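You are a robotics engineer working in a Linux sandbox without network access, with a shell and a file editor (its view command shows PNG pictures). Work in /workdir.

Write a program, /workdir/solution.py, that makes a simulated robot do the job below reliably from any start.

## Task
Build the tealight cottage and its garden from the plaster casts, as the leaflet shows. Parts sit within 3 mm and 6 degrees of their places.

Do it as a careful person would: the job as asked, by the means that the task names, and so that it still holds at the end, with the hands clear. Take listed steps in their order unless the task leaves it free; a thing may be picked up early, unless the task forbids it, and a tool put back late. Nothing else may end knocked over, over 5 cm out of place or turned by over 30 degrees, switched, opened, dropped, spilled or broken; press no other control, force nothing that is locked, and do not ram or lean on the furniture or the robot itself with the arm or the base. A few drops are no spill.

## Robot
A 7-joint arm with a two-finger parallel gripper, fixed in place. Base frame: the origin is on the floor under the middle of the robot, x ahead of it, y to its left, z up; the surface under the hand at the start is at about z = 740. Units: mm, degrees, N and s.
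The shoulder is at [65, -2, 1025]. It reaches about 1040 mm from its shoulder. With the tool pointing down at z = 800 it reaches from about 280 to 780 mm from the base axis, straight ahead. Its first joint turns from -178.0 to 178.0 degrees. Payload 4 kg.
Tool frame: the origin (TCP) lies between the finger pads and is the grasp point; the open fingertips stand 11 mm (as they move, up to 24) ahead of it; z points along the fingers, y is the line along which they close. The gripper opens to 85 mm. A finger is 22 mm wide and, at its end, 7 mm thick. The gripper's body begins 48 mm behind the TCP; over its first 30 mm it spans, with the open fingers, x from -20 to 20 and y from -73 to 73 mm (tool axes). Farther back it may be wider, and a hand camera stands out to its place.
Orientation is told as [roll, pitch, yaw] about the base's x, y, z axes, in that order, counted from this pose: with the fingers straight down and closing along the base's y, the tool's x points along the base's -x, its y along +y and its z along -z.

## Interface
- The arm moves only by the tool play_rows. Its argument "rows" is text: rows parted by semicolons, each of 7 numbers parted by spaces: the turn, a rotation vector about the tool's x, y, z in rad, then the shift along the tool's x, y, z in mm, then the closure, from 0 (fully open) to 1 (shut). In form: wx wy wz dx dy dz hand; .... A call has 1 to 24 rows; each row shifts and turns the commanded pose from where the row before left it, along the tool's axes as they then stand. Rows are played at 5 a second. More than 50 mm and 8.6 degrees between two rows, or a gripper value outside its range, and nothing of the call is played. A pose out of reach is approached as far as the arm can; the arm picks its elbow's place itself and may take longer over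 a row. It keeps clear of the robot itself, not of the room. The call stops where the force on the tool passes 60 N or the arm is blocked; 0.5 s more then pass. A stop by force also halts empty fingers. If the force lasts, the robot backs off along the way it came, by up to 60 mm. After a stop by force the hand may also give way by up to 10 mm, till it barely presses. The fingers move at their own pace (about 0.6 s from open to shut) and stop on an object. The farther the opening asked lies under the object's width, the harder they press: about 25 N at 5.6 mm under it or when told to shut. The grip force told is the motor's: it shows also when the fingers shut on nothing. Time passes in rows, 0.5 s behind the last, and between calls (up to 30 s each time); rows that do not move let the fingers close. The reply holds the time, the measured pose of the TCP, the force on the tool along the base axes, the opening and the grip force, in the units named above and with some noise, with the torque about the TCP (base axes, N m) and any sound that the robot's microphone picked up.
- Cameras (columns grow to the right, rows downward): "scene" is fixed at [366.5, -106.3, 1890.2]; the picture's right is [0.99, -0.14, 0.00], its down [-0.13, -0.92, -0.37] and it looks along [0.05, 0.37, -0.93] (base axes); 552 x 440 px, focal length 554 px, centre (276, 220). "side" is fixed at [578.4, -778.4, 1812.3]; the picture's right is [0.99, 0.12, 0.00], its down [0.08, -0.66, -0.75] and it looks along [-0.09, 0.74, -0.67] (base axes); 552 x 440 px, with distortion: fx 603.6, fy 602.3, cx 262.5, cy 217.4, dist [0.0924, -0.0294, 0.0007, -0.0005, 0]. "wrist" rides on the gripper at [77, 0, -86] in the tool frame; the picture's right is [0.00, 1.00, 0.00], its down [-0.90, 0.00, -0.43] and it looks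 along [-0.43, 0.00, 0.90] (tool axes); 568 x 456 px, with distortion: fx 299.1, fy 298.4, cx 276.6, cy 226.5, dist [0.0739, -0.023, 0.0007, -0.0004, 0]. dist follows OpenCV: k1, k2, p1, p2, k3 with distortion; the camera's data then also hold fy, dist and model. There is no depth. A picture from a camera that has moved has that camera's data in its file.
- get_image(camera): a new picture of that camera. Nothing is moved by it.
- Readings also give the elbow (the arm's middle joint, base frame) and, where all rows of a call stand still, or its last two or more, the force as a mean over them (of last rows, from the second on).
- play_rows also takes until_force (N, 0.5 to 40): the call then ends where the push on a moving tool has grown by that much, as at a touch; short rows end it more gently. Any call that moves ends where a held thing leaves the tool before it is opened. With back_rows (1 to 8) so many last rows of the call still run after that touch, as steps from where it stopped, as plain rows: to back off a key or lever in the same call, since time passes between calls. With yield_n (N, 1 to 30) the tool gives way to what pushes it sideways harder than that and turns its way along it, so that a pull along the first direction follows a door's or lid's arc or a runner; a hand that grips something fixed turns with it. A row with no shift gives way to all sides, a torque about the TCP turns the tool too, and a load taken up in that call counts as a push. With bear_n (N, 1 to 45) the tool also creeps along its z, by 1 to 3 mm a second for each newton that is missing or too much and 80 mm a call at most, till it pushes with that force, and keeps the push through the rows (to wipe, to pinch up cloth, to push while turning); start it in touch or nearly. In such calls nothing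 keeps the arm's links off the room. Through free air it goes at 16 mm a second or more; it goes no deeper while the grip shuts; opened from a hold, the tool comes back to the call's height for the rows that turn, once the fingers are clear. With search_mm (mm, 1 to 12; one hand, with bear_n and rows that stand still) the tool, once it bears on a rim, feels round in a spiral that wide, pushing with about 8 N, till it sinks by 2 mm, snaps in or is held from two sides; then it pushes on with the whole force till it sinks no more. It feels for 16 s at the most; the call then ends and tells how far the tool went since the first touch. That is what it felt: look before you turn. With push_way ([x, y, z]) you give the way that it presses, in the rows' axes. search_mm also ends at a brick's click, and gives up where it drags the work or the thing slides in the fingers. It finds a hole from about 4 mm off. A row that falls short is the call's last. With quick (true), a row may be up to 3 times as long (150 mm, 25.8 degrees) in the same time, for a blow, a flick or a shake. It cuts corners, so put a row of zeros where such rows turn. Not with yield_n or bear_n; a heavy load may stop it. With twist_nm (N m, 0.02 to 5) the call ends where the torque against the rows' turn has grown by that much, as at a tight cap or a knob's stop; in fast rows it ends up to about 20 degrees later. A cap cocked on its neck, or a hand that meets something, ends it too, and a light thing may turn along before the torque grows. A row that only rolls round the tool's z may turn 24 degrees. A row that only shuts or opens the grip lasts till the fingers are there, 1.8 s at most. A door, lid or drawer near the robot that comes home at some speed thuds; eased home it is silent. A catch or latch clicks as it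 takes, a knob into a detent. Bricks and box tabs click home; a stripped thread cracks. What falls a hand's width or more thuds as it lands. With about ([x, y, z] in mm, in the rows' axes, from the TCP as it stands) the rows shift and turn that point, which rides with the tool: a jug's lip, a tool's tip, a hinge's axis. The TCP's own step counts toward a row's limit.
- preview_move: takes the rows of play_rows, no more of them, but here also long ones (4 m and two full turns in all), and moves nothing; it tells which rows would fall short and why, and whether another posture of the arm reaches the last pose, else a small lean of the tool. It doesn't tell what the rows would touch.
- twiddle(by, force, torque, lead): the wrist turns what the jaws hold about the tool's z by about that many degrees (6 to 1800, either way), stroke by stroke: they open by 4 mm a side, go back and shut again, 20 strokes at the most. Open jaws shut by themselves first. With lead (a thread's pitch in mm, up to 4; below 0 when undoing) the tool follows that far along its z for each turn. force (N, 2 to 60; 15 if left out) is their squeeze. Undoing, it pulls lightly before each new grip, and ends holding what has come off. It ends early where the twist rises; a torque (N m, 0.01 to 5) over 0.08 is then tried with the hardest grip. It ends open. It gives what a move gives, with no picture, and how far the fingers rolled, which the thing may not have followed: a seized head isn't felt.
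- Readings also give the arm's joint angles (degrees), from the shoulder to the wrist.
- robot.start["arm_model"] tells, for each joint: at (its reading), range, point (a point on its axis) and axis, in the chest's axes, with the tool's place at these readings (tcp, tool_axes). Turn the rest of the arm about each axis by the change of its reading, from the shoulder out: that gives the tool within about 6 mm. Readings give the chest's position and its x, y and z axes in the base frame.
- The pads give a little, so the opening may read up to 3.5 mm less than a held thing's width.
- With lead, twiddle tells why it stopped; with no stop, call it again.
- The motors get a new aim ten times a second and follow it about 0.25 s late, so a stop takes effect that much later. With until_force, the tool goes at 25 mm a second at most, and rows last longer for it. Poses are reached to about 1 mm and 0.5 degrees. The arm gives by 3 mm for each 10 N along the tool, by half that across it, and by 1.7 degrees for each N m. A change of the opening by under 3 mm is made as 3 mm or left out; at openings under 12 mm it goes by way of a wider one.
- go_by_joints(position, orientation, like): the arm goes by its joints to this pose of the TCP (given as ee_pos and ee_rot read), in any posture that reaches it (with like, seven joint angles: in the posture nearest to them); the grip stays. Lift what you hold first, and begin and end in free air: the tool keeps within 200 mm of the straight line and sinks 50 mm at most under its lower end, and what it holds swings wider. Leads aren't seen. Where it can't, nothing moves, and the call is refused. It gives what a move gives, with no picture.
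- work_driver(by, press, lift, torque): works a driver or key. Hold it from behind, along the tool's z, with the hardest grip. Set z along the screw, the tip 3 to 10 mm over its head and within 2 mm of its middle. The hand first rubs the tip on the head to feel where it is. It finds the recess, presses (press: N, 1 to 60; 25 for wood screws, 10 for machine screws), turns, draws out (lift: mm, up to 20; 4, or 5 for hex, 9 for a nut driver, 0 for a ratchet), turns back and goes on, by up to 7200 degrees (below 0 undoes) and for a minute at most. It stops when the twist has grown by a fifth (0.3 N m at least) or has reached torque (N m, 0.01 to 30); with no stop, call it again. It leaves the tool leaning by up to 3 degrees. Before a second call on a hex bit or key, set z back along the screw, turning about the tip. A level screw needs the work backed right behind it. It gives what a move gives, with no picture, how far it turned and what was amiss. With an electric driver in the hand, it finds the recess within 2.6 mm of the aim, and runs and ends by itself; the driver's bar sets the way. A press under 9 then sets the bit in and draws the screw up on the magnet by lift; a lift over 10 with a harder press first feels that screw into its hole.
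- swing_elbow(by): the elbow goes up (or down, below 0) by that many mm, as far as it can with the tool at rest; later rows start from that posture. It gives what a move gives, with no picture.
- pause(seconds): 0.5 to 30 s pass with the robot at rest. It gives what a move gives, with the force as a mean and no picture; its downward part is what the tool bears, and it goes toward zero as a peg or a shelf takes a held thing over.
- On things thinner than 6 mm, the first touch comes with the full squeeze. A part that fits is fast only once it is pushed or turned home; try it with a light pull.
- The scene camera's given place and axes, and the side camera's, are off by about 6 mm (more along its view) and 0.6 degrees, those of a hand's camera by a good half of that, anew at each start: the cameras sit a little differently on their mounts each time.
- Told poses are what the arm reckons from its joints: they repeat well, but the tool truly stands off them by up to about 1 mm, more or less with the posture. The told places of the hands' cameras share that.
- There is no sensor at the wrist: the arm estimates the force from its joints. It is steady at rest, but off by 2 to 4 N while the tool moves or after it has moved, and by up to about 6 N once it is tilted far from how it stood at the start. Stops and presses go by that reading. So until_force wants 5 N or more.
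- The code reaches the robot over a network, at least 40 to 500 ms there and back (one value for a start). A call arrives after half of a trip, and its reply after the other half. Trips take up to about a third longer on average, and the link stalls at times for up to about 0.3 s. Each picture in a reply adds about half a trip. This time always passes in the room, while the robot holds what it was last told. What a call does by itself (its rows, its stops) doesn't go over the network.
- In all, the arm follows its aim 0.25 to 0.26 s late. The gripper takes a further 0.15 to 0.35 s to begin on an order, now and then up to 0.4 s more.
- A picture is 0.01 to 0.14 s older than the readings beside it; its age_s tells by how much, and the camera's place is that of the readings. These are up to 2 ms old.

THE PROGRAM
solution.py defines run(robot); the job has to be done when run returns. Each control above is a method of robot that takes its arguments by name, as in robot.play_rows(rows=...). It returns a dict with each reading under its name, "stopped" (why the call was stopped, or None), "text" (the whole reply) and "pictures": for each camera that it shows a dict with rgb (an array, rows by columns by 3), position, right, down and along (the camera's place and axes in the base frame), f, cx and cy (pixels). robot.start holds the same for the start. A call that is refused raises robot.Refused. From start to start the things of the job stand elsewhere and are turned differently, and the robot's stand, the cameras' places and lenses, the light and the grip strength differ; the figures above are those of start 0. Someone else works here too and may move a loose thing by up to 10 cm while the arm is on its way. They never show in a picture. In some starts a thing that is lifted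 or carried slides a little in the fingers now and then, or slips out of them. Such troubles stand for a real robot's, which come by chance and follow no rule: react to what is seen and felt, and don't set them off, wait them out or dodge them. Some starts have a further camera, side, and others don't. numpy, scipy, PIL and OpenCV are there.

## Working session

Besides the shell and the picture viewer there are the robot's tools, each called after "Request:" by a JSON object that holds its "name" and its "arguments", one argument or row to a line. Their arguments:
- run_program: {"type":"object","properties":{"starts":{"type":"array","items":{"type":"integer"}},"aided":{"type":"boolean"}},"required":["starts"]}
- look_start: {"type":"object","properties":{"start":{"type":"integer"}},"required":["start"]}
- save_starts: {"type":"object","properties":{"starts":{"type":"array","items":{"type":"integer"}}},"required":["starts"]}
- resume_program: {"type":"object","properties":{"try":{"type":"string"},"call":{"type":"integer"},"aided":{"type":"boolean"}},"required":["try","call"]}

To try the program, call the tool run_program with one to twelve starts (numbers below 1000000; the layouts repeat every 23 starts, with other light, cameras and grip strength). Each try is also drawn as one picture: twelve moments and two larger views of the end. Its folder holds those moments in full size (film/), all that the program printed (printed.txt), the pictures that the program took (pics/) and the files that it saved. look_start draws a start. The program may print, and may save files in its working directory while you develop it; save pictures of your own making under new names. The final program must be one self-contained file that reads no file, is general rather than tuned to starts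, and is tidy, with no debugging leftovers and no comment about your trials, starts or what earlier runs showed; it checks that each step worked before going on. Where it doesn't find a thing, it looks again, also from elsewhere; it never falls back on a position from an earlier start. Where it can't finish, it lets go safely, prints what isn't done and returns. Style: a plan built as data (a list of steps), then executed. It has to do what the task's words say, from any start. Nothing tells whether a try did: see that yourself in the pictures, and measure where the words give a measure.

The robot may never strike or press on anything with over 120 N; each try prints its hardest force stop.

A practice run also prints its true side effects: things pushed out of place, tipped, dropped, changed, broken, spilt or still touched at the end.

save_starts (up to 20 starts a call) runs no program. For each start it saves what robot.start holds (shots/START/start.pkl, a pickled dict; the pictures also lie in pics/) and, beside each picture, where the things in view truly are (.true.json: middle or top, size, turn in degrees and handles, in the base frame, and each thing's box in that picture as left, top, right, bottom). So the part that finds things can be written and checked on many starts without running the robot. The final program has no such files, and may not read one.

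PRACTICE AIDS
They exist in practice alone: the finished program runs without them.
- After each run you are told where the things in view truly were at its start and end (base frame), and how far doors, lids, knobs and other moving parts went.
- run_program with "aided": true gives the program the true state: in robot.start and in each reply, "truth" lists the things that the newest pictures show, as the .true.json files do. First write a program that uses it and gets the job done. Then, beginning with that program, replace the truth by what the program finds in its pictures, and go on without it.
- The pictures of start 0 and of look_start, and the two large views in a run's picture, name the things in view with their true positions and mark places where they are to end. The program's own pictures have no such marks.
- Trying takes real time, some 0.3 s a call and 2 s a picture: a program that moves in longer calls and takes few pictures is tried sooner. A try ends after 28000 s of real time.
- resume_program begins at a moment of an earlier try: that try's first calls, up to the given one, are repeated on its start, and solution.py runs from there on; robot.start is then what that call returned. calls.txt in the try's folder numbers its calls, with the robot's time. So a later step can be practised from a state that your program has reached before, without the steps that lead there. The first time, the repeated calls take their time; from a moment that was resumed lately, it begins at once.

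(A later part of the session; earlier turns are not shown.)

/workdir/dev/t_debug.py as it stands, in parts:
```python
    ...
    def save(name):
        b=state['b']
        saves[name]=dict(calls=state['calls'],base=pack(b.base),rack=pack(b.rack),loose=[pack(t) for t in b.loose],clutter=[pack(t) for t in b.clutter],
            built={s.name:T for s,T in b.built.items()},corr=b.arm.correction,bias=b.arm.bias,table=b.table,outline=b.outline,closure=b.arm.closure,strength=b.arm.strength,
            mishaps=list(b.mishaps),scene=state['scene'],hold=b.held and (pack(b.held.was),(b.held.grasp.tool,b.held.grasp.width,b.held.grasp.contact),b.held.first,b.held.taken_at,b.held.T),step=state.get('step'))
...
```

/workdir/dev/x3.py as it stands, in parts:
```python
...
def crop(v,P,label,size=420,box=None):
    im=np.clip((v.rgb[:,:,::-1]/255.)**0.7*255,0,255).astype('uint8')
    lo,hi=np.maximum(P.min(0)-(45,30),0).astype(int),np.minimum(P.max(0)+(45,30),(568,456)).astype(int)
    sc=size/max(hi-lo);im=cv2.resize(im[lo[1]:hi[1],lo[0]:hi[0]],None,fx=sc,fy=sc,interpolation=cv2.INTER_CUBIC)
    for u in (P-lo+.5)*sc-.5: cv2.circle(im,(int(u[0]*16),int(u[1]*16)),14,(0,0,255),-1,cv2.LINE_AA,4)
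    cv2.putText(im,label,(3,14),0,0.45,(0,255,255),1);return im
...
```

Request:
{"name": "run_program", "arguments": {
  "starts": [127,128,129,130,131,132,133,134,135,136,160,143]
}}

```text
start 127: the program ran to its end; ended at 1565 s after 733 calls; force stops 0; side effects: none; picture: runs/062_start127/film.png
truly, at the start (base frame, mm): garden base middle [416.0, 208.0, 748.0], turned -104.0 degrees; battery tealight middle [622.0, 141.0, 757.0], turned 26.0 degrees; corner post middle [367.0, 536.0, 776.0], turned -6.0 degrees; corner post middle [0.0, 462.0, 776.0], turned 136.0 degrees; corner post middle [109.0, 379.0, 776.0], turned -85.0 degrees; corner post middle [543.0, 341.0, 776.0], turned -55.0 degrees; picket fence middle [235.0, 302.0, 764.0], turned -39.0 degrees; picket fence middle [260.0, 333.0, 764.0], turned -39.0 degrees; side wall middle [286.0, 364.0, 776.0], turned -39.0 degrees; side wall middle [311.0, 395.0, 776.0], turned -39.0 degrees; door wall middle [336.0, 426.0, 776.0], turned -39.0 degrees; window wall middle [362.0, 457.0, 776.0], turned -39.0 degrees; cottage gable middle [140.0, 614.0, 770.0], turned 64.0 degrees; roof slab middle [523.0, 26.0, 754.0], turned 87.0 degrees; chimney pot middle [773.0, 8.0, 752.0], turned -130.0 degrees; potted fir middle [621.0, 280.0, 769.0], turned -176.0 degrees
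truly, at the end (base frame, mm): garden base middle [416.0, 208.0, 748.0], turned -104.0 degrees; battery tealight middle [439.0, 202.0, 767.0], turned 27.0 degrees; corner post middle [396.0, 163.0, 783.0], turned -15.0 degrees; corner post middle [481.0, 241.0, 783.0], turned 165.0 degrees; corner post middle [458.0, 147.0, 783.0], turned 76.0 degrees; corner post middle [419.0, 256.0, 783.0], turned -104.0 degrees; picket fence middle [340.0, 181.0, 764.0], turned 76.0 degrees; picket fence middle [363.0, 267.0, 764.0], turned 76.0 degrees; side wall middle [427.0, 155.0, 784.0], turned 166.0 degrees; side wall middle [451.0, 249.0, 784.0], turned -14.0 degrees; door wall middle [408.0, 210.0, 784.0], turned 76.0 degrees; window wall middle [469.0, 194.0, 784.0], turned -104.0 degrees; cottage gable middle [427.0, 155.0, 842.0], turned 76.0 degrees; roof slab middle [406.0, 210.0, 842.0], turned -104.0 degrees; chimney pot middle [427.0, 155.0, 873.0], turned -128.0 degrees; potted fir middle [404.0, 292.0, 777.0], turned -9.0 degrees
left chimney pot: the chimney pot is not where it was.
The cottage and its garden are built.

start 128: the program ran to its end; ended at 1537 s after 736 calls; force stops 0; side effects: none; picture: runs/062_start128/film.png
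truly, at the start (base frame, mm): garden base middle [433.0, 443.0, 748.0], turned -51.0 degrees; battery tealight middle [382.0, 630.0, 757.0], turned -172.0 degrees; corner post middle [234.0, 842.0, 776.0], turned 88.0 degrees; corner post middle [111.0, 563.0, 776.0], turned 24.0 degrees; corner post middle [80.0, 699.0, 776.0], turned 31.0 degrees; corner post middle [458.0, 605.0, 776.0], turned -42.0 degrees; picket fence middle [169.0, 461.0, 764.0], turned -52.0 degrees; picket fence middle [200.0, 486.0, 764.0], turned -52.0 degrees; side wall middle [232.0, 510.0, 776.0], turned -52.0 degrees; side wall middle [263.0, 535.0, 776.0], turned -52.0 degrees; door wall middle [295.0, 559.0, 776.0], turned -52.0 degrees; window wall middle [326.0, 584.0, 776.0], turned -52.0 degrees; cottage gable middle [147.0, 628.0, 770.0], turned 24.0 degrees; roof slab middle [395.0, 248.0, 754.0], turned -71.0 degrees; chimney pot middle [745.0, 117.0, 752.0], turned 142.0 degrees; potted fir middle [775.0, 280.0, 769.0], turned -160.0 degrees
truly, at the end (base frame, mm): garden base middle [433.0, 443.0, 748.0], turned -51.0 degrees; battery tealight middle [452.0, 458.0, 767.0], turned -175.0 degrees; corner post middle [446.0, 515.0, 783.0], turned -141.0 degrees; corner post middle [396.0, 474.0, 783.0], turned -51.0 degrees; corner post middle [457.0, 400.0, 783.0], turned 39.0 degrees; corner post middle [507.0, 440.0, 783.0], turned 129.0 degrees; picket fence middle [409.0, 366.0, 764.0], turned 130.0 degrees; picket fence middle [354.0, 435.0, 764.0], turned 129.0 degrees; side wall middle [482.0, 420.0, 784.0], turned 39.0 degrees; side wall middle [421.0, 494.0, 784.0], turned -141.0 degrees; door wall middle [426.0, 437.0, 784.0], turned -50.0 degrees; window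 wall middle [476.0, 477.0, 784.0], turned -50.0 degrees; cottage gable middle [421.0, 494.0, 842.0], turned -51.0 degrees; roof slab middle [425.0, 436.0, 842.0], turned -51.0 degrees; chimney pot middle [421.0, 494.0, 873.0], turned 136.0 degrees; potted fir middle [457.0, 362.0, 777.0], turned -29.0 degrees
ridge: the ridge is not where it was.
The cottage and its garden are built.

start 129: the program ran to its end; ended at 1115 s after 616 calls; force stops 0; side effects: none; picture: runs/062_start129/film.png
truly, at the start (base frame, mm): garden base middle [391.0, 327.0, 748.0], turned -43.0 degrees; battery tealight middle [475.0, 428.0, 757.0], turned -130.0 degrees; corner post middle [384.0, 592.0, 776.0], turned 154.0 degrees; corner post middle [136.0, 510.0, 776.0], turned 59.0 degrees; corner post middle [102.0, 603.0, 776.0], turned 17.0 degrees; corner post middle [223.0, 285.0, 776.0], turned -59.0 degrees; picket fence middle [207.0, 390.0, 764.0], turned -33.0 degrees; picket fence middle [229.0, 424.0, 764.0], turned -33.0 degrees; side wall middle [251.0, 457.0, 776.0], turned -33.0 degrees; side wall middle [273.0, 491.0, 776.0], turned -33.0 degrees; door wall middle [295.0, 524.0, 776.0], turned -33.0 degrees; window wall middle [317.0, 558.0, 776.0], turned -33.0 degrees; cottage gable middle [58.0, 488.0, 770.0], turned 27.0 degrees; roof slab middle [455.0, 100.0, 754.0], turned 130.0 degrees; chimney pot middle [544.0, -67.0, 752.0], turned -153.0 degrees; potted fir middle [641.0, 78.0, 769.0], turned 85.0 degrees
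truly, at the end (base frame, mm): garden base middle [391.0, 327.0, 748.0], turned -43.0 degrees; battery tealight middle [407.0, 343.0, 767.0], turned -129.0 degrees; corner post middle [464.0, 334.0, 783.0], turned 137.0 degrees; corner post middle [350.0, 353.0, 783.0], turned -43.0 degrees; corner post middle [420.0, 287.0, 783.0], turned 46.0 degrees; corner post middle [394.0, 400.0, 783.0], turned -133.0 degrees; picket fence middle [378.0, 248.0, 764.0], turned 137.0 degrees; picket fence middle [313.0, 308.0, 764.0], turned -43.0 degrees; side wall middle [372.0, 376.0, 784.0], turned 47.0 degrees; side wall middle [442.0, 310.0, 784.0], turned -133.0 degrees; door wall middle [386.0, 320.0, 784.0], turned -43.0 degrees; window wall middle [429.0, 367.0, 784.0], turned -43.0 degrees; cottage gable middle [372.0, 377.0, 842.0], turned -43.0 degrees; roof slab middle [384.0, 319.0, 842.0], turned -43.0 degrees; chimney pot middle [442.0, 311.0, 873.0], turned -150.0 degrees; potted fir middle [426.0, 249.0, 777.0], turned 27.0 degrees
The cottage and its garden are built.

start 130: the program ran to its end; ended at 1304 s after 677 calls; force stops 0; side effects: none; picture: runs/062_start130/film.png
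truly, at the start (base frame, mm): garden base middle [404.0, 330.0, 748.0], turned 41.0 degrees; battery tealight middle [508.0, 81.0, 757.0], turned 115.0 degrees; corner post middle [25.0, 666.0, 776.0], turned -51.0 degrees; corner post middle [167.0, 622.0, 776.0], turned -86.0 degrees; corner post middle [192.0, 678.0, 776.0], turned 28.0 degrees; corner post middle [342.0, 467.0, 776.0], turned 103.0 degrees; picket fence middle [134.0, 406.0, 764.0], turned -39.0 degrees; picket fence middle [160.0, 437.0, 764.0], turned -39.0 degrees; side wall middle [185.0, 468.0, 776.0], turned -39.0 degrees; side wall middle [210.0, 499.0, 776.0], turned -39.0 degrees; door wall middle [236.0, 530.0, 776.0], turned -39.0 degrees; window wall middle [261.0, 561.0, 776.0], turned -39.0 degrees; cottage gable middle [250.0, 293.0, 770.0], turned -135.0 degrees; roof slab middle [643.0, -30.0, 754.0], turned -150.0 degrees; chimney pot middle [436.0, 156.0, 752.0], turned 149.0 degrees; potted fir middle [615.0, 164.0, 769.0], turned -74.0 degrees
truly, at the end (base frame, mm): garden base middle [404.0, 330.0, 748.0], turned 41.0 degrees; battery tealight middle [390.0, 347.0, 767.0], turned 126.0 degrees; corner post middle [447.0, 354.0, 783.0], turned 131.0 degrees; corner post middle [374.0, 291.0, 783.0], turned 41.0 degrees; corner post middle [333.0, 340.0, 783.0], turned -49.0 degrees; corner post middle [405.0, 403.0, 783.0], turned -139.0 degrees; picket fence middle [482.0, 307.0, 764.0], turned -140.0 degrees; picket fence middle [415.0, 250.0, 764.0], turned -139.0 degrees; side wall middle [425.0, 378.0, 784.0], turned 131.0 degrees; side wall middle [353.0, 316.0, 784.0], turned -50.0 degrees; door wall middle [410.0, 323.0, 784.0], turned -139.0 degrees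; window wall middle [369.0, 371.0, 784.0], turned -139.0 degrees; cottage gable middle [353.0, 316.0, 842.0], turned -139.0 degrees; roof slab middle [411.0, 321.0, 842.0], turned 41.0 degrees; chimney pot middle [426.0, 378.0, 873.0], turned 144.0 degrees; potted fir middle [367.0, 254.0, 777.0], turned 13.0 degrees
front left post: it has shifted in the fingers.
The cottage and its garden are built.

start 131: the program ran to its end; ended at 1239 s after 660 calls; force stops 0; side effects: none; picture: runs/062_start131/film.png
truly, at the start (base frame, mm): garden base middle [387.0, 411.0, 748.0], turned -49.0 degrees; battery tealight middle [536.0, 49.0, 757.0], turned 118.0 degrees; corner post middle [380.0, 628.0, 776.0], turned 158.0 degrees; corner post middle [216.0, 307.0, 776.0], turned -177.0 degrees; corner post middle [78.0, 626.0, 776.0], turned 88.0 degrees; corner post middle [121.0, 710.0, 776.0], turned -154.0 degrees; picket fence middle [108.0, 457.0, 764.0], turned -46.0 degrees; picket fence middle [136.0, 485.0, 764.0], turned -46.0 degrees; side wall middle [165.0, 513.0, 776.0], turned -46.0 degrees; side wall middle [193.0, 541.0, 776.0], turned -46.0 degrees; door wall middle [222.0, 569.0, 776.0], turned -46.0 degrees; window wall middle [251.0, 597.0, 776.0], turned -46.0 degrees; cottage gable middle [3.0, 556.0, 770.0], turned -151.0 degrees; roof slab middle [438.0, 140.0, 754.0], turned -39.0 degrees; chimney pot middle [541.0, 172.0, 752.0], turned 105.0 degrees; potted fir middle [338.0, 208.0, 769.0], turned 70.0 degrees
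truly, at the end (base frame, mm): garden base middle [387.0, 411.0, 748.0], turned -49.0 degrees; battery tealight middle [405.0, 426.0, 767.0], turned 113.0 degrees; corner post middle [412.0, 368.0, 783.0], turned 41.0 degrees; corner post middle [398.0, 483.0, 783.0], turned -139.0 degrees; corner post middle [349.0, 441.0, 783.0], turned -49.0 degrees; corner post middle [460.0, 410.0, 783.0], turned 131.0 degrees; picket fence middle [365.0, 334.0, 764.0], turned 131.0 degrees; picket fence middle [307.0, 401.0, 764.0], turned 130.0 degrees; side wall middle [373.0, 462.0, 784.0], turned -139.0 degrees; side wall middle [437.0, 390.0, 784.0], turned 41.0 degrees; door wall middle [381.0, 404.0, 784.0], turned -49.0 degrees; window wall middle [429.0, 447.0, 784.0], turned -49.0 degrees; cottage gable middle [436.0, 389.0, 842.0], turned 131.0 degrees; roof slab middle [379.0, 405.0, 842.0], turned -49.0 degrees; chimney pot middle [436.0, 389.0, 873.0], turned 102.0 degrees; potted fir middle [413.0, 330.0, 777.0], turned 21.0 degrees
The cottage and its garden are built.

start 132: the program ran to its end; ended at 1075 s after 589 calls; force stops 0; side effects: none; picture: runs/062_start132/film.png
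truly, at the start (base frame, mm): garden base middle [452.0, 225.0, 748.0], turned -133.0 degrees; battery tealight middle [669.0, 271.0, 757.0], turned -16.0 degrees; corner post middle [286.0, 450.0, 776.0], turned -14.0 degrees; corner post middle [519.0, 355.0, 776.0], turned -107.0 degrees; corner post middle [600.0, 305.0, 776.0], turned -88.0 degrees; corner post middle [504.0, 482.0, 776.0], turned -29.0 degrees; picket fence middle [282.0, 289.0, 764.0], turned -43.0 degrees; picket fence middle [309.0, 318.0, 764.0], turned -43.0 degrees; side wall middle [336.0, 348.0, 776.0], turned -43.0 degrees; side wall middle [363.0, 377.0, 776.0], turned -43.0 degrees; door wall middle [391.0, 406.0, 776.0], turned -43.0 degrees; window wall middle [418.0, 435.0, 776.0], turned -43.0 degrees; cottage gable middle [233.0, 259.0, 770.0], turned 44.0 degrees; roof slab middle [563.0, 21.0, 754.0], turned 105.0 degrees; chimney pot middle [776.0, 3.0, 752.0], turned 89.0 degrees; potted fir middle [653.0, -88.0, 769.0], turned -14.0 degrees
truly, at the end (base frame, mm): garden base middle [452.0, 225.0, 748.0], turned -133.0 degrees; battery tealight middle [468.0, 209.0, 767.0], turned -13.0 degrees; corner post middle [525.0, 223.0, 783.0], turned 137.0 degrees; corner post middle [459.0, 152.0, 783.0], turned 47.0 degrees; corner post middle [478.0, 266.0, 783.0], turned -133.0 degrees; corner post middle [412.0, 196.0, 783.0], turned -43.0 degrees; picket fence middle [373.0, 239.0, 764.0], turned 47.0 degrees; picket fence middle [433.0, 303.0, 764.0], turned 47.0 degrees; side wall middle [435.0, 174.0, 784.0], turned 137.0 degrees; side wall middle [502.0, 245.0, 784.0], turned 137.0 degrees; door wall middle [444.0, 231.0, 784.0], turned -134.0 degrees; window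 wall middle [492.0, 187.0, 784.0], turned -133.0 degrees; cottage gable middle [436.0, 175.0, 842.0], turned 47.0 degrees; roof slab middle [445.0, 233.0, 842.0], turned -133.0 degrees; chimney pot middle [436.0, 175.0, 873.0], turned 91.0 degrees; potted fir middle [375.0, 191.0, 777.0], turned -13.0 degrees
The cottage and its garden are built.

start 133: the program ran to its end; ended at 1151 s after 646 calls; force stops 0; side effects: none; picture: runs/062_start133/film.png
truly, at the start (base frame, mm): garden base middle [451.0, 343.0, 748.0], turned -41.0 degrees; battery tealight middle [291.0, 271.0, 757.0], turned -89.0 degrees; corner post middle [351.0, 235.0, 776.0], turned 32.0 degrees; corner post middle [185.0, 565.0, 776.0], turned -1.0 degrees; corner post middle [439.0, 555.0, 776.0], turned -142.0 degrees; corner post middle [138.0, 489.0, 776.0], turned 113.0 degrees; picket fence middle [226.0, 403.0, 764.0], turned -50.0 degrees; picket fence middle [257.0, 429.0, 764.0], turned -50.0 degrees; side wall middle [288.0, 454.0, 776.0], turned -50.0 degrees; side wall middle [319.0, 480.0, 776.0], turned -50.0 degrees; door wall middle [350.0, 505.0, 776.0], turned -50.0 degrees; window wall middle [381.0, 531.0, 776.0], turned -50.0 degrees; cottage gable middle [51.0, 511.0, 770.0], turned 51.0 degrees; roof slab middle [401.0, 145.0, 754.0], turned -14.0 degrees; chimney pot middle [792.0, 78.0, 752.0], turned 7.0 degrees; potted fir middle [770.0, 25.0, 769.0], turned -152.0 degrees
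truly, at the end (base frame, mm): garden base middle [451.0, 343.0, 748.0], turned -41.0 degrees; battery tealight middle [467.0, 360.0, 767.0], turned -85.0 degrees; corner post middle [452.0, 416.0, 783.0], turned -132.0 degrees; corner post middle [409.0, 368.0, 783.0], turned -41.0 degrees; corner post middle [482.0, 304.0, 783.0], turned 49.0 degrees; corner post middle [524.0, 352.0, 783.0], turned 138.0 degrees; picket fence middle [440.0, 264.0, 764.0], turned 139.0 degrees; picket fence middle [374.0, 322.0, 764.0], turned -41.0 degrees; side wall middle [502.0, 328.0, 784.0], turned -131.0 degrees; side wall middle [430.0, 392.0, 784.0], turned -132.0 degrees; door wall middle [445.0, 336.0, 784.0], turned -41.0 degrees; window wall middle [488.0, 384.0, 784.0], turned -41.0 degrees; cottage gable middle [431.0, 392.0, 842.0], turned -41.0 degrees; roof slab middle [445.0, 335.0, 842.0], turned -41.0 degrees; chimney pot middle [502.0, 329.0, 873.0], turned 10.0 degrees; potted fir middle [488.0, 266.0, 777.0], turned 32.0 degrees
The cottage and its garden are built.

start 134: the program ran to its end; ended at 1415 s after 809 calls; force stops 0; side effects: none; picture: runs/062_start134/film.png
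truly, at the start (base frame, mm): garden base middle [353.0, 249.0, 748.0], turned 130.0 degrees; battery tealight middle [706.0, -16.0, 757.0], turned -82.0 degrees; corner post middle [220.0, 555.0, 776.0], turned 167.0 degrees; corner post middle [135.0, 540.0, 776.0], turned 145.0 degrees; corner post middle [51.0, 468.0, 776.0], turned -20.0 degrees; corner post middle [185.0, 695.0, 776.0], turned -150.0 degrees; picket fence middle [204.0, 359.0, 764.0], turned -38.0 degrees; picket fence middle [229.0, 390.0, 764.0], turned -38.0 degrees; side wall middle [253.0, 422.0, 776.0], turned -38.0 degrees; side wall middle [278.0, 453.0, 776.0], turned -38.0 degrees; door wall middle [303.0, 485.0, 776.0], turned -38.0 degrees; window wall middle [327.0, 517.0, 776.0], turned -38.0 degrees; cottage gable middle [451.0, 536.0, 770.0], turned -140.0 degrees; roof slab middle [546.0, 338.0, 754.0], turned -89.0 degrees; chimney pot middle [769.0, 52.0, 752.0], turned -99.0 degrees; potted fir middle [656.0, 127.0, 769.0], turned -127.0 degrees
truly, at the end (base frame, mm): garden base middle [353.0, 249.0, 748.0], turned 130.0 degrees; battery tealight middle [336.0, 235.0, 767.0], turned 47.0 degrees; corner post middle [343.0, 177.0, 783.0], turned 40.0 degrees; corner post middle [329.0, 291.0, 783.0], turned -140.0 degrees; corner post middle [391.0, 218.0, 783.0], turned 131.0 degrees; corner post middle [280.0, 250.0, 783.0], turned -49.0 degrees; picket fence middle [376.0, 326.0, 764.0], turned -49.0 degrees; picket fence middle [433.0, 259.0, 764.0], turned -49.0 degrees; side wall middle [367.0, 197.0, 784.0], turned -140.0 degrees; side wall middle [305.0, 270.0, 784.0], turned 41.0 degrees; door wall middle [360.0, 255.0, 784.0], turned -50.0 degrees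; window wall middle [312.0, 213.0, 784.0], turned -50.0 degrees; cottage gable middle [367.0, 198.0, 842.0], turned 131.0 degrees; roof slab middle [311.0, 212.0, 842.0], turned -49.0 degrees; chimney pot middle [305.0, 271.0, 873.0], turned -103.0 degrees; potted fir middle [430.0, 211.0, 777.0], turned 139.0 degrees
ridge: the ridge is not where it was.
The cottage and its garden are built.

start 135: the program ran to its end; ended at 1268 s after 658 calls; force stops 0; side effects: none; picture: runs/062_start135/film.png
truly, at the start (base frame, mm): garden base middle [594.0, 180.0, 748.0], turned -89.0 degrees; battery tealight middle [694.0, -245.0, 757.0], turned 27.0 degrees; corner post middle [464.0, 524.0, 776.0], turned -157.0 degrees; corner post middle [521.0, 645.0, 776.0], turned 123.0 degrees; corner post middle [394.0, 184.0, 776.0], turned 150.0 degrees; corner post middle [454.0, 454.0, 776.0], turned 97.0 degrees; picket fence middle [390.0, 362.0, 764.0], turned -92.0 degrees; picket fence middle [430.0, 361.0, 764.0], turned -92.0 degrees; side wall middle [470.0, 359.0, 776.0], turned -92.0 degrees; side wall middle [510.0, 357.0, 776.0], turned -92.0 degrees; door wall middle [550.0, 356.0, 776.0], turned -92.0 degrees; window wall middle [590.0, 354.0, 776.0], turned -92.0 degrees; cottage gable middle [689.0, 404.0, 770.0], turned 72.0 degrees; roof slab middle [611.0, -14.0, 754.0], turned 128.0 degrees; chimney pot middle [617.0, -190.0, 752.0], turned -88.0 degrees; potted fir middle [428.0, -291.0, 769.0], turned -127.0 degrees
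truly, at the end (base frame, mm): garden base middle [594.0, 180.0, 748.0], turned -89.0 degrees; battery tealight middle [617.0, 180.0, 767.0], turned 28.0 degrees; corner post middle [585.0, 228.0, 783.0], turned -89.0 degrees; corner post middle [649.0, 229.0, 783.0], turned -179.0 degrees; corner post middle [650.0, 133.0, 783.0], turned 91.0 degrees; corner post middle [586.0, 132.0, 783.0], turned 1.0 degrees; picket fence middle [528.0, 135.0, 764.0], turned -90.0 degrees; picket fence middle [527.0, 223.0, 764.0], turned 90.0 degrees; side wall middle [618.0, 132.0, 784.0], turned -180.0 degrees; side wall middle [617.0, 228.0, 784.0], turned 0.0 degrees; door wall middle [586.0, 180.0, 784.0], turned -90.0 degrees; window wall middle [649.0, 181.0, 784.0], turned -90.0 degrees; cottage gable middle [618.0, 132.0, 842.0], turned 90.0 degrees; roof slab middle [651.0, 180.0, 842.0], turned 91.0 degrees; chimney pot middle [617.0, 228.0, 873.0], turned -88.0 degrees; potted fir middle [561.0, 258.0, 777.0], turned 52.0 degrees
The cottage and its garden are built.

start 136: the program ran to its end; ended at 1483 s after 830 calls; force stops 0; side effects: none; picture: runs/062_start136/film.png
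truly, at the start (base frame, mm): garden base middle [455.0, 351.0, 748.0], turned -78.0 degrees; battery tealight middle [667.0, 41.0, 757.0], turned -148.0 degrees; corner post middle [251.0, 303.0, 776.0], turned 109.0 degrees; corner post middle [52.0, 508.0, 776.0], turned -154.0 degrees; corner post middle [136.0, 653.0, 776.0], turned 148.0 degrees; corner post middle [259.0, 729.0, 776.0], turned -173.0 degrees; picket fence middle [172.0, 376.0, 764.0], turned -41.0 degrees; picket fence middle [199.0, 406.0, 764.0], turned -41.0 degrees; side wall middle [225.0, 436.0, 776.0], turned -41.0 degrees; side wall middle [252.0, 466.0, 776.0], turned -41.0 degrees; door wall middle [278.0, 496.0, 776.0], turned -41.0 degrees; window wall middle [305.0, 526.0, 776.0], turned -41.0 degrees; cottage gable middle [106.0, 530.0, 770.0], turned -116.0 degrees; roof slab middle [690.0, 164.0, 754.0], turned -50.0 degrees; chimney pot middle [444.0, 83.0, 752.0], turned -160.0 degrees; potted fir middle [566.0, 24.0, 769.0], turned 134.0 degrees
truly, at the end (base frame, mm): garden base middle [455.0, 351.0, 748.0], turned -78.0 degrees; battery tealight middle [478.0, 356.0, 767.0], turned -150.0 degrees; corner post middle [519.0, 316.0, 783.0], turned 103.0 degrees; corner post middle [456.0, 302.0, 783.0], turned 12.0 degrees; corner post middle [436.0, 396.0, 783.0], turned -78.0 degrees; corner post middle [499.0, 410.0, 783.0], turned -168.0 degrees; picket fence middle [399.0, 294.0, 764.0], turned 103.0 degrees; picket fence middle [381.0, 381.0, 764.0], turned 102.0 degrees; side wall middle [488.0, 309.0, 784.0], turned -167.0 degrees; side wall middle [468.0, 403.0, 784.0], turned -167.0 degrees; door wall middle [446.0, 349.0, 784.0], turned 102.0 degrees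; window wall middle [509.0, 363.0, 784.0], turned 102.0 degrees; cottage gable middle [468.0, 403.0, 842.0], turned 102.0 degrees; roof slab middle [445.0, 349.0, 842.0], turned -78.0 degrees; chimney pot middle [488.0, 309.0, 873.0], turned -154.0 degrees; potted fir middle [440.0, 268.0, 777.0], turned 102.0 degrees
back slab: the slab is not where it was.
right chimney pot: the fingers did not close on it as expected.
The cottage and its garden are built.

start 160: the program ran to its end; ended at 1170 s after 642 calls; force stops 0; side effects: none; picture: runs/062_start160/film.png
truly, at the start (base frame, mm): garden base middle [441.0, 295.0, 748.0], turned -70.0 degrees; battery tealight middle [599.0, 168.0, 757.0], turned 50.0 degrees; corner post middle [487.0, 544.0, 776.0], turned -12.0 degrees; corner post middle [150.0, 698.0, 776.0], turned -22.0 degrees; corner post middle [466.0, 501.0, 776.0], turned -65.0 degrees; corner post middle [166.0, 535.0, 776.0], turned 173.0 degrees; picket fence middle [184.0, 346.0, 764.0], turned -40.0 degrees; picket fence middle [210.0, 376.0, 764.0], turned -40.0 degrees; side wall middle [236.0, 407.0, 776.0], turned -40.0 degrees; side wall middle [262.0, 437.0, 776.0], turned -40.0 degrees; door wall middle [288.0, 468.0, 776.0], turned -40.0 degrees; window wall middle [314.0, 498.0, 776.0], turned -40.0 degrees; cottage gable middle [68.0, 509.0, 770.0], turned 131.0 degrees; roof slab middle [710.0, -68.0, 754.0], turned -139.0 degrees; chimney pot middle [865.0, 94.0, 752.0], turned 148.0 degrees; potted fir middle [637.0, -27.0, 769.0], turned 102.0 degrees
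truly, at the end (base frame, mm): garden base middle [441.0, 295.0, 748.0], turned -70.0 degrees; battery tealight middle [463.0, 303.0, 767.0], turned 54.0 degrees; corner post middle [449.0, 247.0, 783.0], turned 20.0 degrees; corner post middle [477.0, 359.0, 783.0], turned -159.0 degrees; corner post middle [509.0, 269.0, 783.0], turned 110.0 degrees; corner post middle [416.0, 338.0, 783.0], turned -70.0 degrees; picket fence middle [393.0, 231.0, 764.0], turned 110.0 degrees; picket fence middle [363.0, 314.0, 764.0], turned 110.0 degrees; side wall middle [479.0, 258.0, 784.0], turned -160.0 degrees; side wall middle [446.0, 348.0, 784.0], turned -160.0 degrees; door wall middle [433.0, 293.0, 784.0], turned 110.0 degrees; window wall middle [493.0, 314.0, 784.0], turned 110.0 degrees; cottage gable middle [447.0, 348.0, 842.0], turned 110.0 degrees; roof slab middle [495.0, 315.0, 842.0], turned 110.0 degrees; chimney pot middle [480.0, 258.0, 873.0], turned 138.0 degrees; potted fir middle [437.0, 210.0, 777.0], turned -73.0 degrees
The cottage and its garden are built.

start 143: the program ran to its end; ended at 1811 s after 832 calls; force stops 0; side effects: none; picture: runs/062_start143/film.png
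truly, at the start (base frame, mm): garden base middle [544.0, 471.0, 748.0], turned -36.0 degrees; battery tealight middle [758.0, 384.0, 757.0], turned 90.0 degrees; corner post middle [93.0, 611.0, 776.0], turned -170.0 degrees; corner post middle [297.0, 367.0, 776.0], turned 122.0 degrees; corner post middle [214.0, 571.0, 776.0], turned 39.0 degrees; corner post middle [116.0, 518.0, 776.0], turned -162.0 degrees; picket fence middle [272.0, 455.0, 764.0], turned -36.0 degrees; picket fence middle [295.0, 487.0, 764.0], turned -36.0 degrees; side wall middle [319.0, 520.0, 776.0], turned -36.0 degrees; side wall middle [343.0, 552.0, 776.0], turned -36.0 degrees; door wall middle [366.0, 584.0, 776.0], turned -36.0 degrees; window wall middle [390.0, 617.0, 776.0], turned -36.0 degrees; cottage gable middle [189.0, 659.0, 770.0], turned -34.0 degrees; roof slab middle [592.0, 166.0, 754.0], turned 61.0 degrees; chimney pot middle [676.0, 21.0, 752.0], turned 71.0 degrees; potted fir middle [904.0, 287.0, 769.0], turned -36.0 degrees
truly, at the end (base frame, mm): garden base middle [544.0, 471.0, 748.0], turned -36.0 degrees; battery tealight middle [558.0, 489.0, 767.0], turned 83.0 degrees; corner post middle [615.0, 487.0, 783.0], turned 144.0 degrees; corner post middle [538.0, 544.0, 783.0], turned -126.0 degrees; corner post middle [500.0, 492.0, 783.0], turned -36.0 degrees; corner post middle [578.0, 435.0, 783.0], turned 54.0 degrees; picket fence middle [540.0, 391.0, 764.0], turned -36.0 degrees; picket fence middle [469.0, 443.0, 764.0], turned -36.0 degrees; side wall middle [597.0, 461.0, 784.0], turned 54.0 degrees; side wall middle [519.0, 518.0, 784.0], turned 54.0 degrees; door wall middle [538.0, 464.0, 784.0], turned -37.0 degrees; window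 wall middle [577.0, 516.0, 784.0], turned -36.0 degrees; cottage gable middle [519.0, 518.0, 842.0], turned -36.0 degrees; roof slab middle [578.0, 517.0, 842.0], turned 144.0 degrees; chimney pot middle [519.0, 518.0, 873.0], turned 67.0 degrees; potted fir middle [588.0, 398.0, 777.0], turned 92.0 degrees
window wall: it has shifted in the fingers.
window wall: a move ended early (stopped in row 16: the held thing left the tool; the commanded pose is now the measured one).
The cottage and its garden are built.
```

```bash
cd /workdir && ls runs | grep '^062' && cmp solution.py dev/clean_062.py && echo same && ls runs/062_start127 && python3 -c "
from PIL import Image
print(Image.open('runs/062_start127/film.png').size)"
```

```text
062_start127
062_start128
062_start129
062_start130
062_start131
062_start132
062_start133
062_start134
062_start135
062_start136
062_start143
062_start160
same
calls.txt
film
film.png
pics
printed.txt
solution.py
(1280, 1000)
```

```bash
cd /workdir && mkdir -p view && python3 -c "
from PIL import Image, ImageDraw
import glob
ds=sorted(glob.glob('runs/062_start*'))
for k in range(3):
    sheet=Image.new('RGB',(1280,1600))
    for i,d in enumerate(ds[4*k:4*k+4]):
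        im=Image.open(d+'/film.png').convert('RGB').crop((0,600,1280,1000))
        ImageDraw.Draw(im).text((5,385),d,fill=(255,255,0))
        sheet.paste(im,(0,400*i))
    sheet.save(f'view/end062_{k}.png')
"; ls runs/062_start127/film; ls runs/062_start127/pics | tail -5; for d in runs/062_start*; do echo == $d; tail -n 8 $d/printed.txt; done
```

```text
00_0s.png
01_43s.png
02_102s.png
03_155s.png
04_249s.png
05_346s.png
06_537s.png
07_752s.png
08_930s.png
09_1094s.png
10_1356s.png
11_1565s.png
785_wrist.png
787_wrist.json
787_wrist.png
790_wrist.json
790_wrist.png
== runs/062_start127
left chimney pot: the chimney pot is not where it was.
The cottage and its garden are built.
== runs/062_start128
ridge: the ridge is not where it was.
The cottage and its garden are built.
== runs/062_start129
The cottage and its garden are built.
== runs/062_start130
front left post: it has shifted in the fingers.
The cottage and its garden are built.
== runs/062_start131
The cottage and its garden are built.
== runs/062_start132
The cottage and its garden are built.
== runs/062_start133
The cottage and its garden are built.
== runs/062_start134
ridge: the ridge is not where it was.
The cottage and its garden are built.
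== runs/062_start135
The cottage and its garden are built.
== runs/062_start136
back slab: the slab is not where it was.
right chimney pot: the fingers did not close on it as expected.
The cottage and its garden are built.
== runs/062_start143
window wall: it has shifted in the fingers.
window wall: a move ended early (stopped in row 16: the held thing left the tool; the commanded pose is now the measured one).
The cottage and its garden are built.
== runs/062_start160
The cottage and its garden are built.
```

View /workdir/view/end062_0.png

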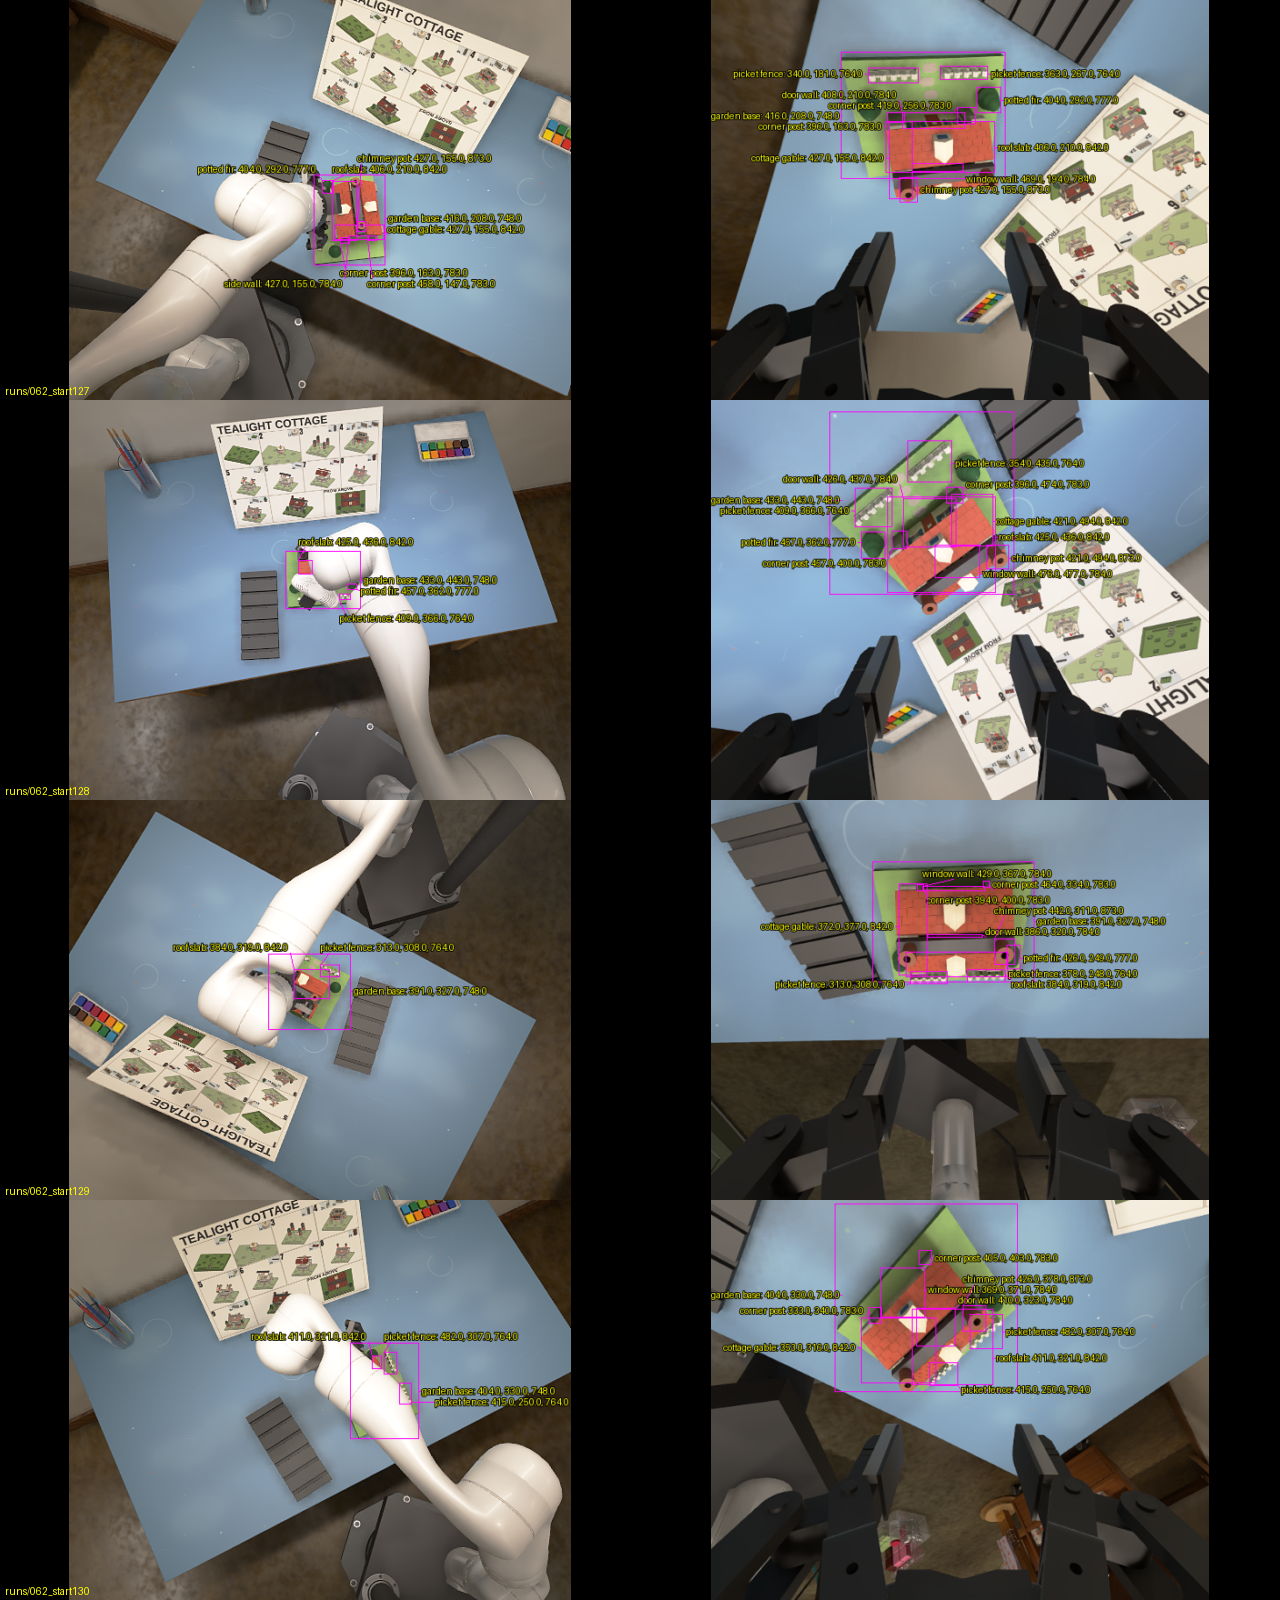

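```bash
cd /workdir && python3 -c "
from PIL import Image, ImageDraw
import glob
ds=sorted(glob.glob('runs/062_start*'))
sheet=Image.new('RGB',(568*3,456*4))
for i,d in enumerate(ds):
    f=sorted(glob.glob(d+'/pics/*_wrist.png'), key=lambda p:int(p.split('/')[-1].split('_')[0]))[-1]
    im=Image.open(f).convert('RGB')
    ImageDraw.Draw(im).text((5,5),f,fill=(255,255,0))
    sheet.paste(im,(568*(i%3),456*(i//3)))
sheet.save('view/last062.png')
"
```

```text
(no output)
```

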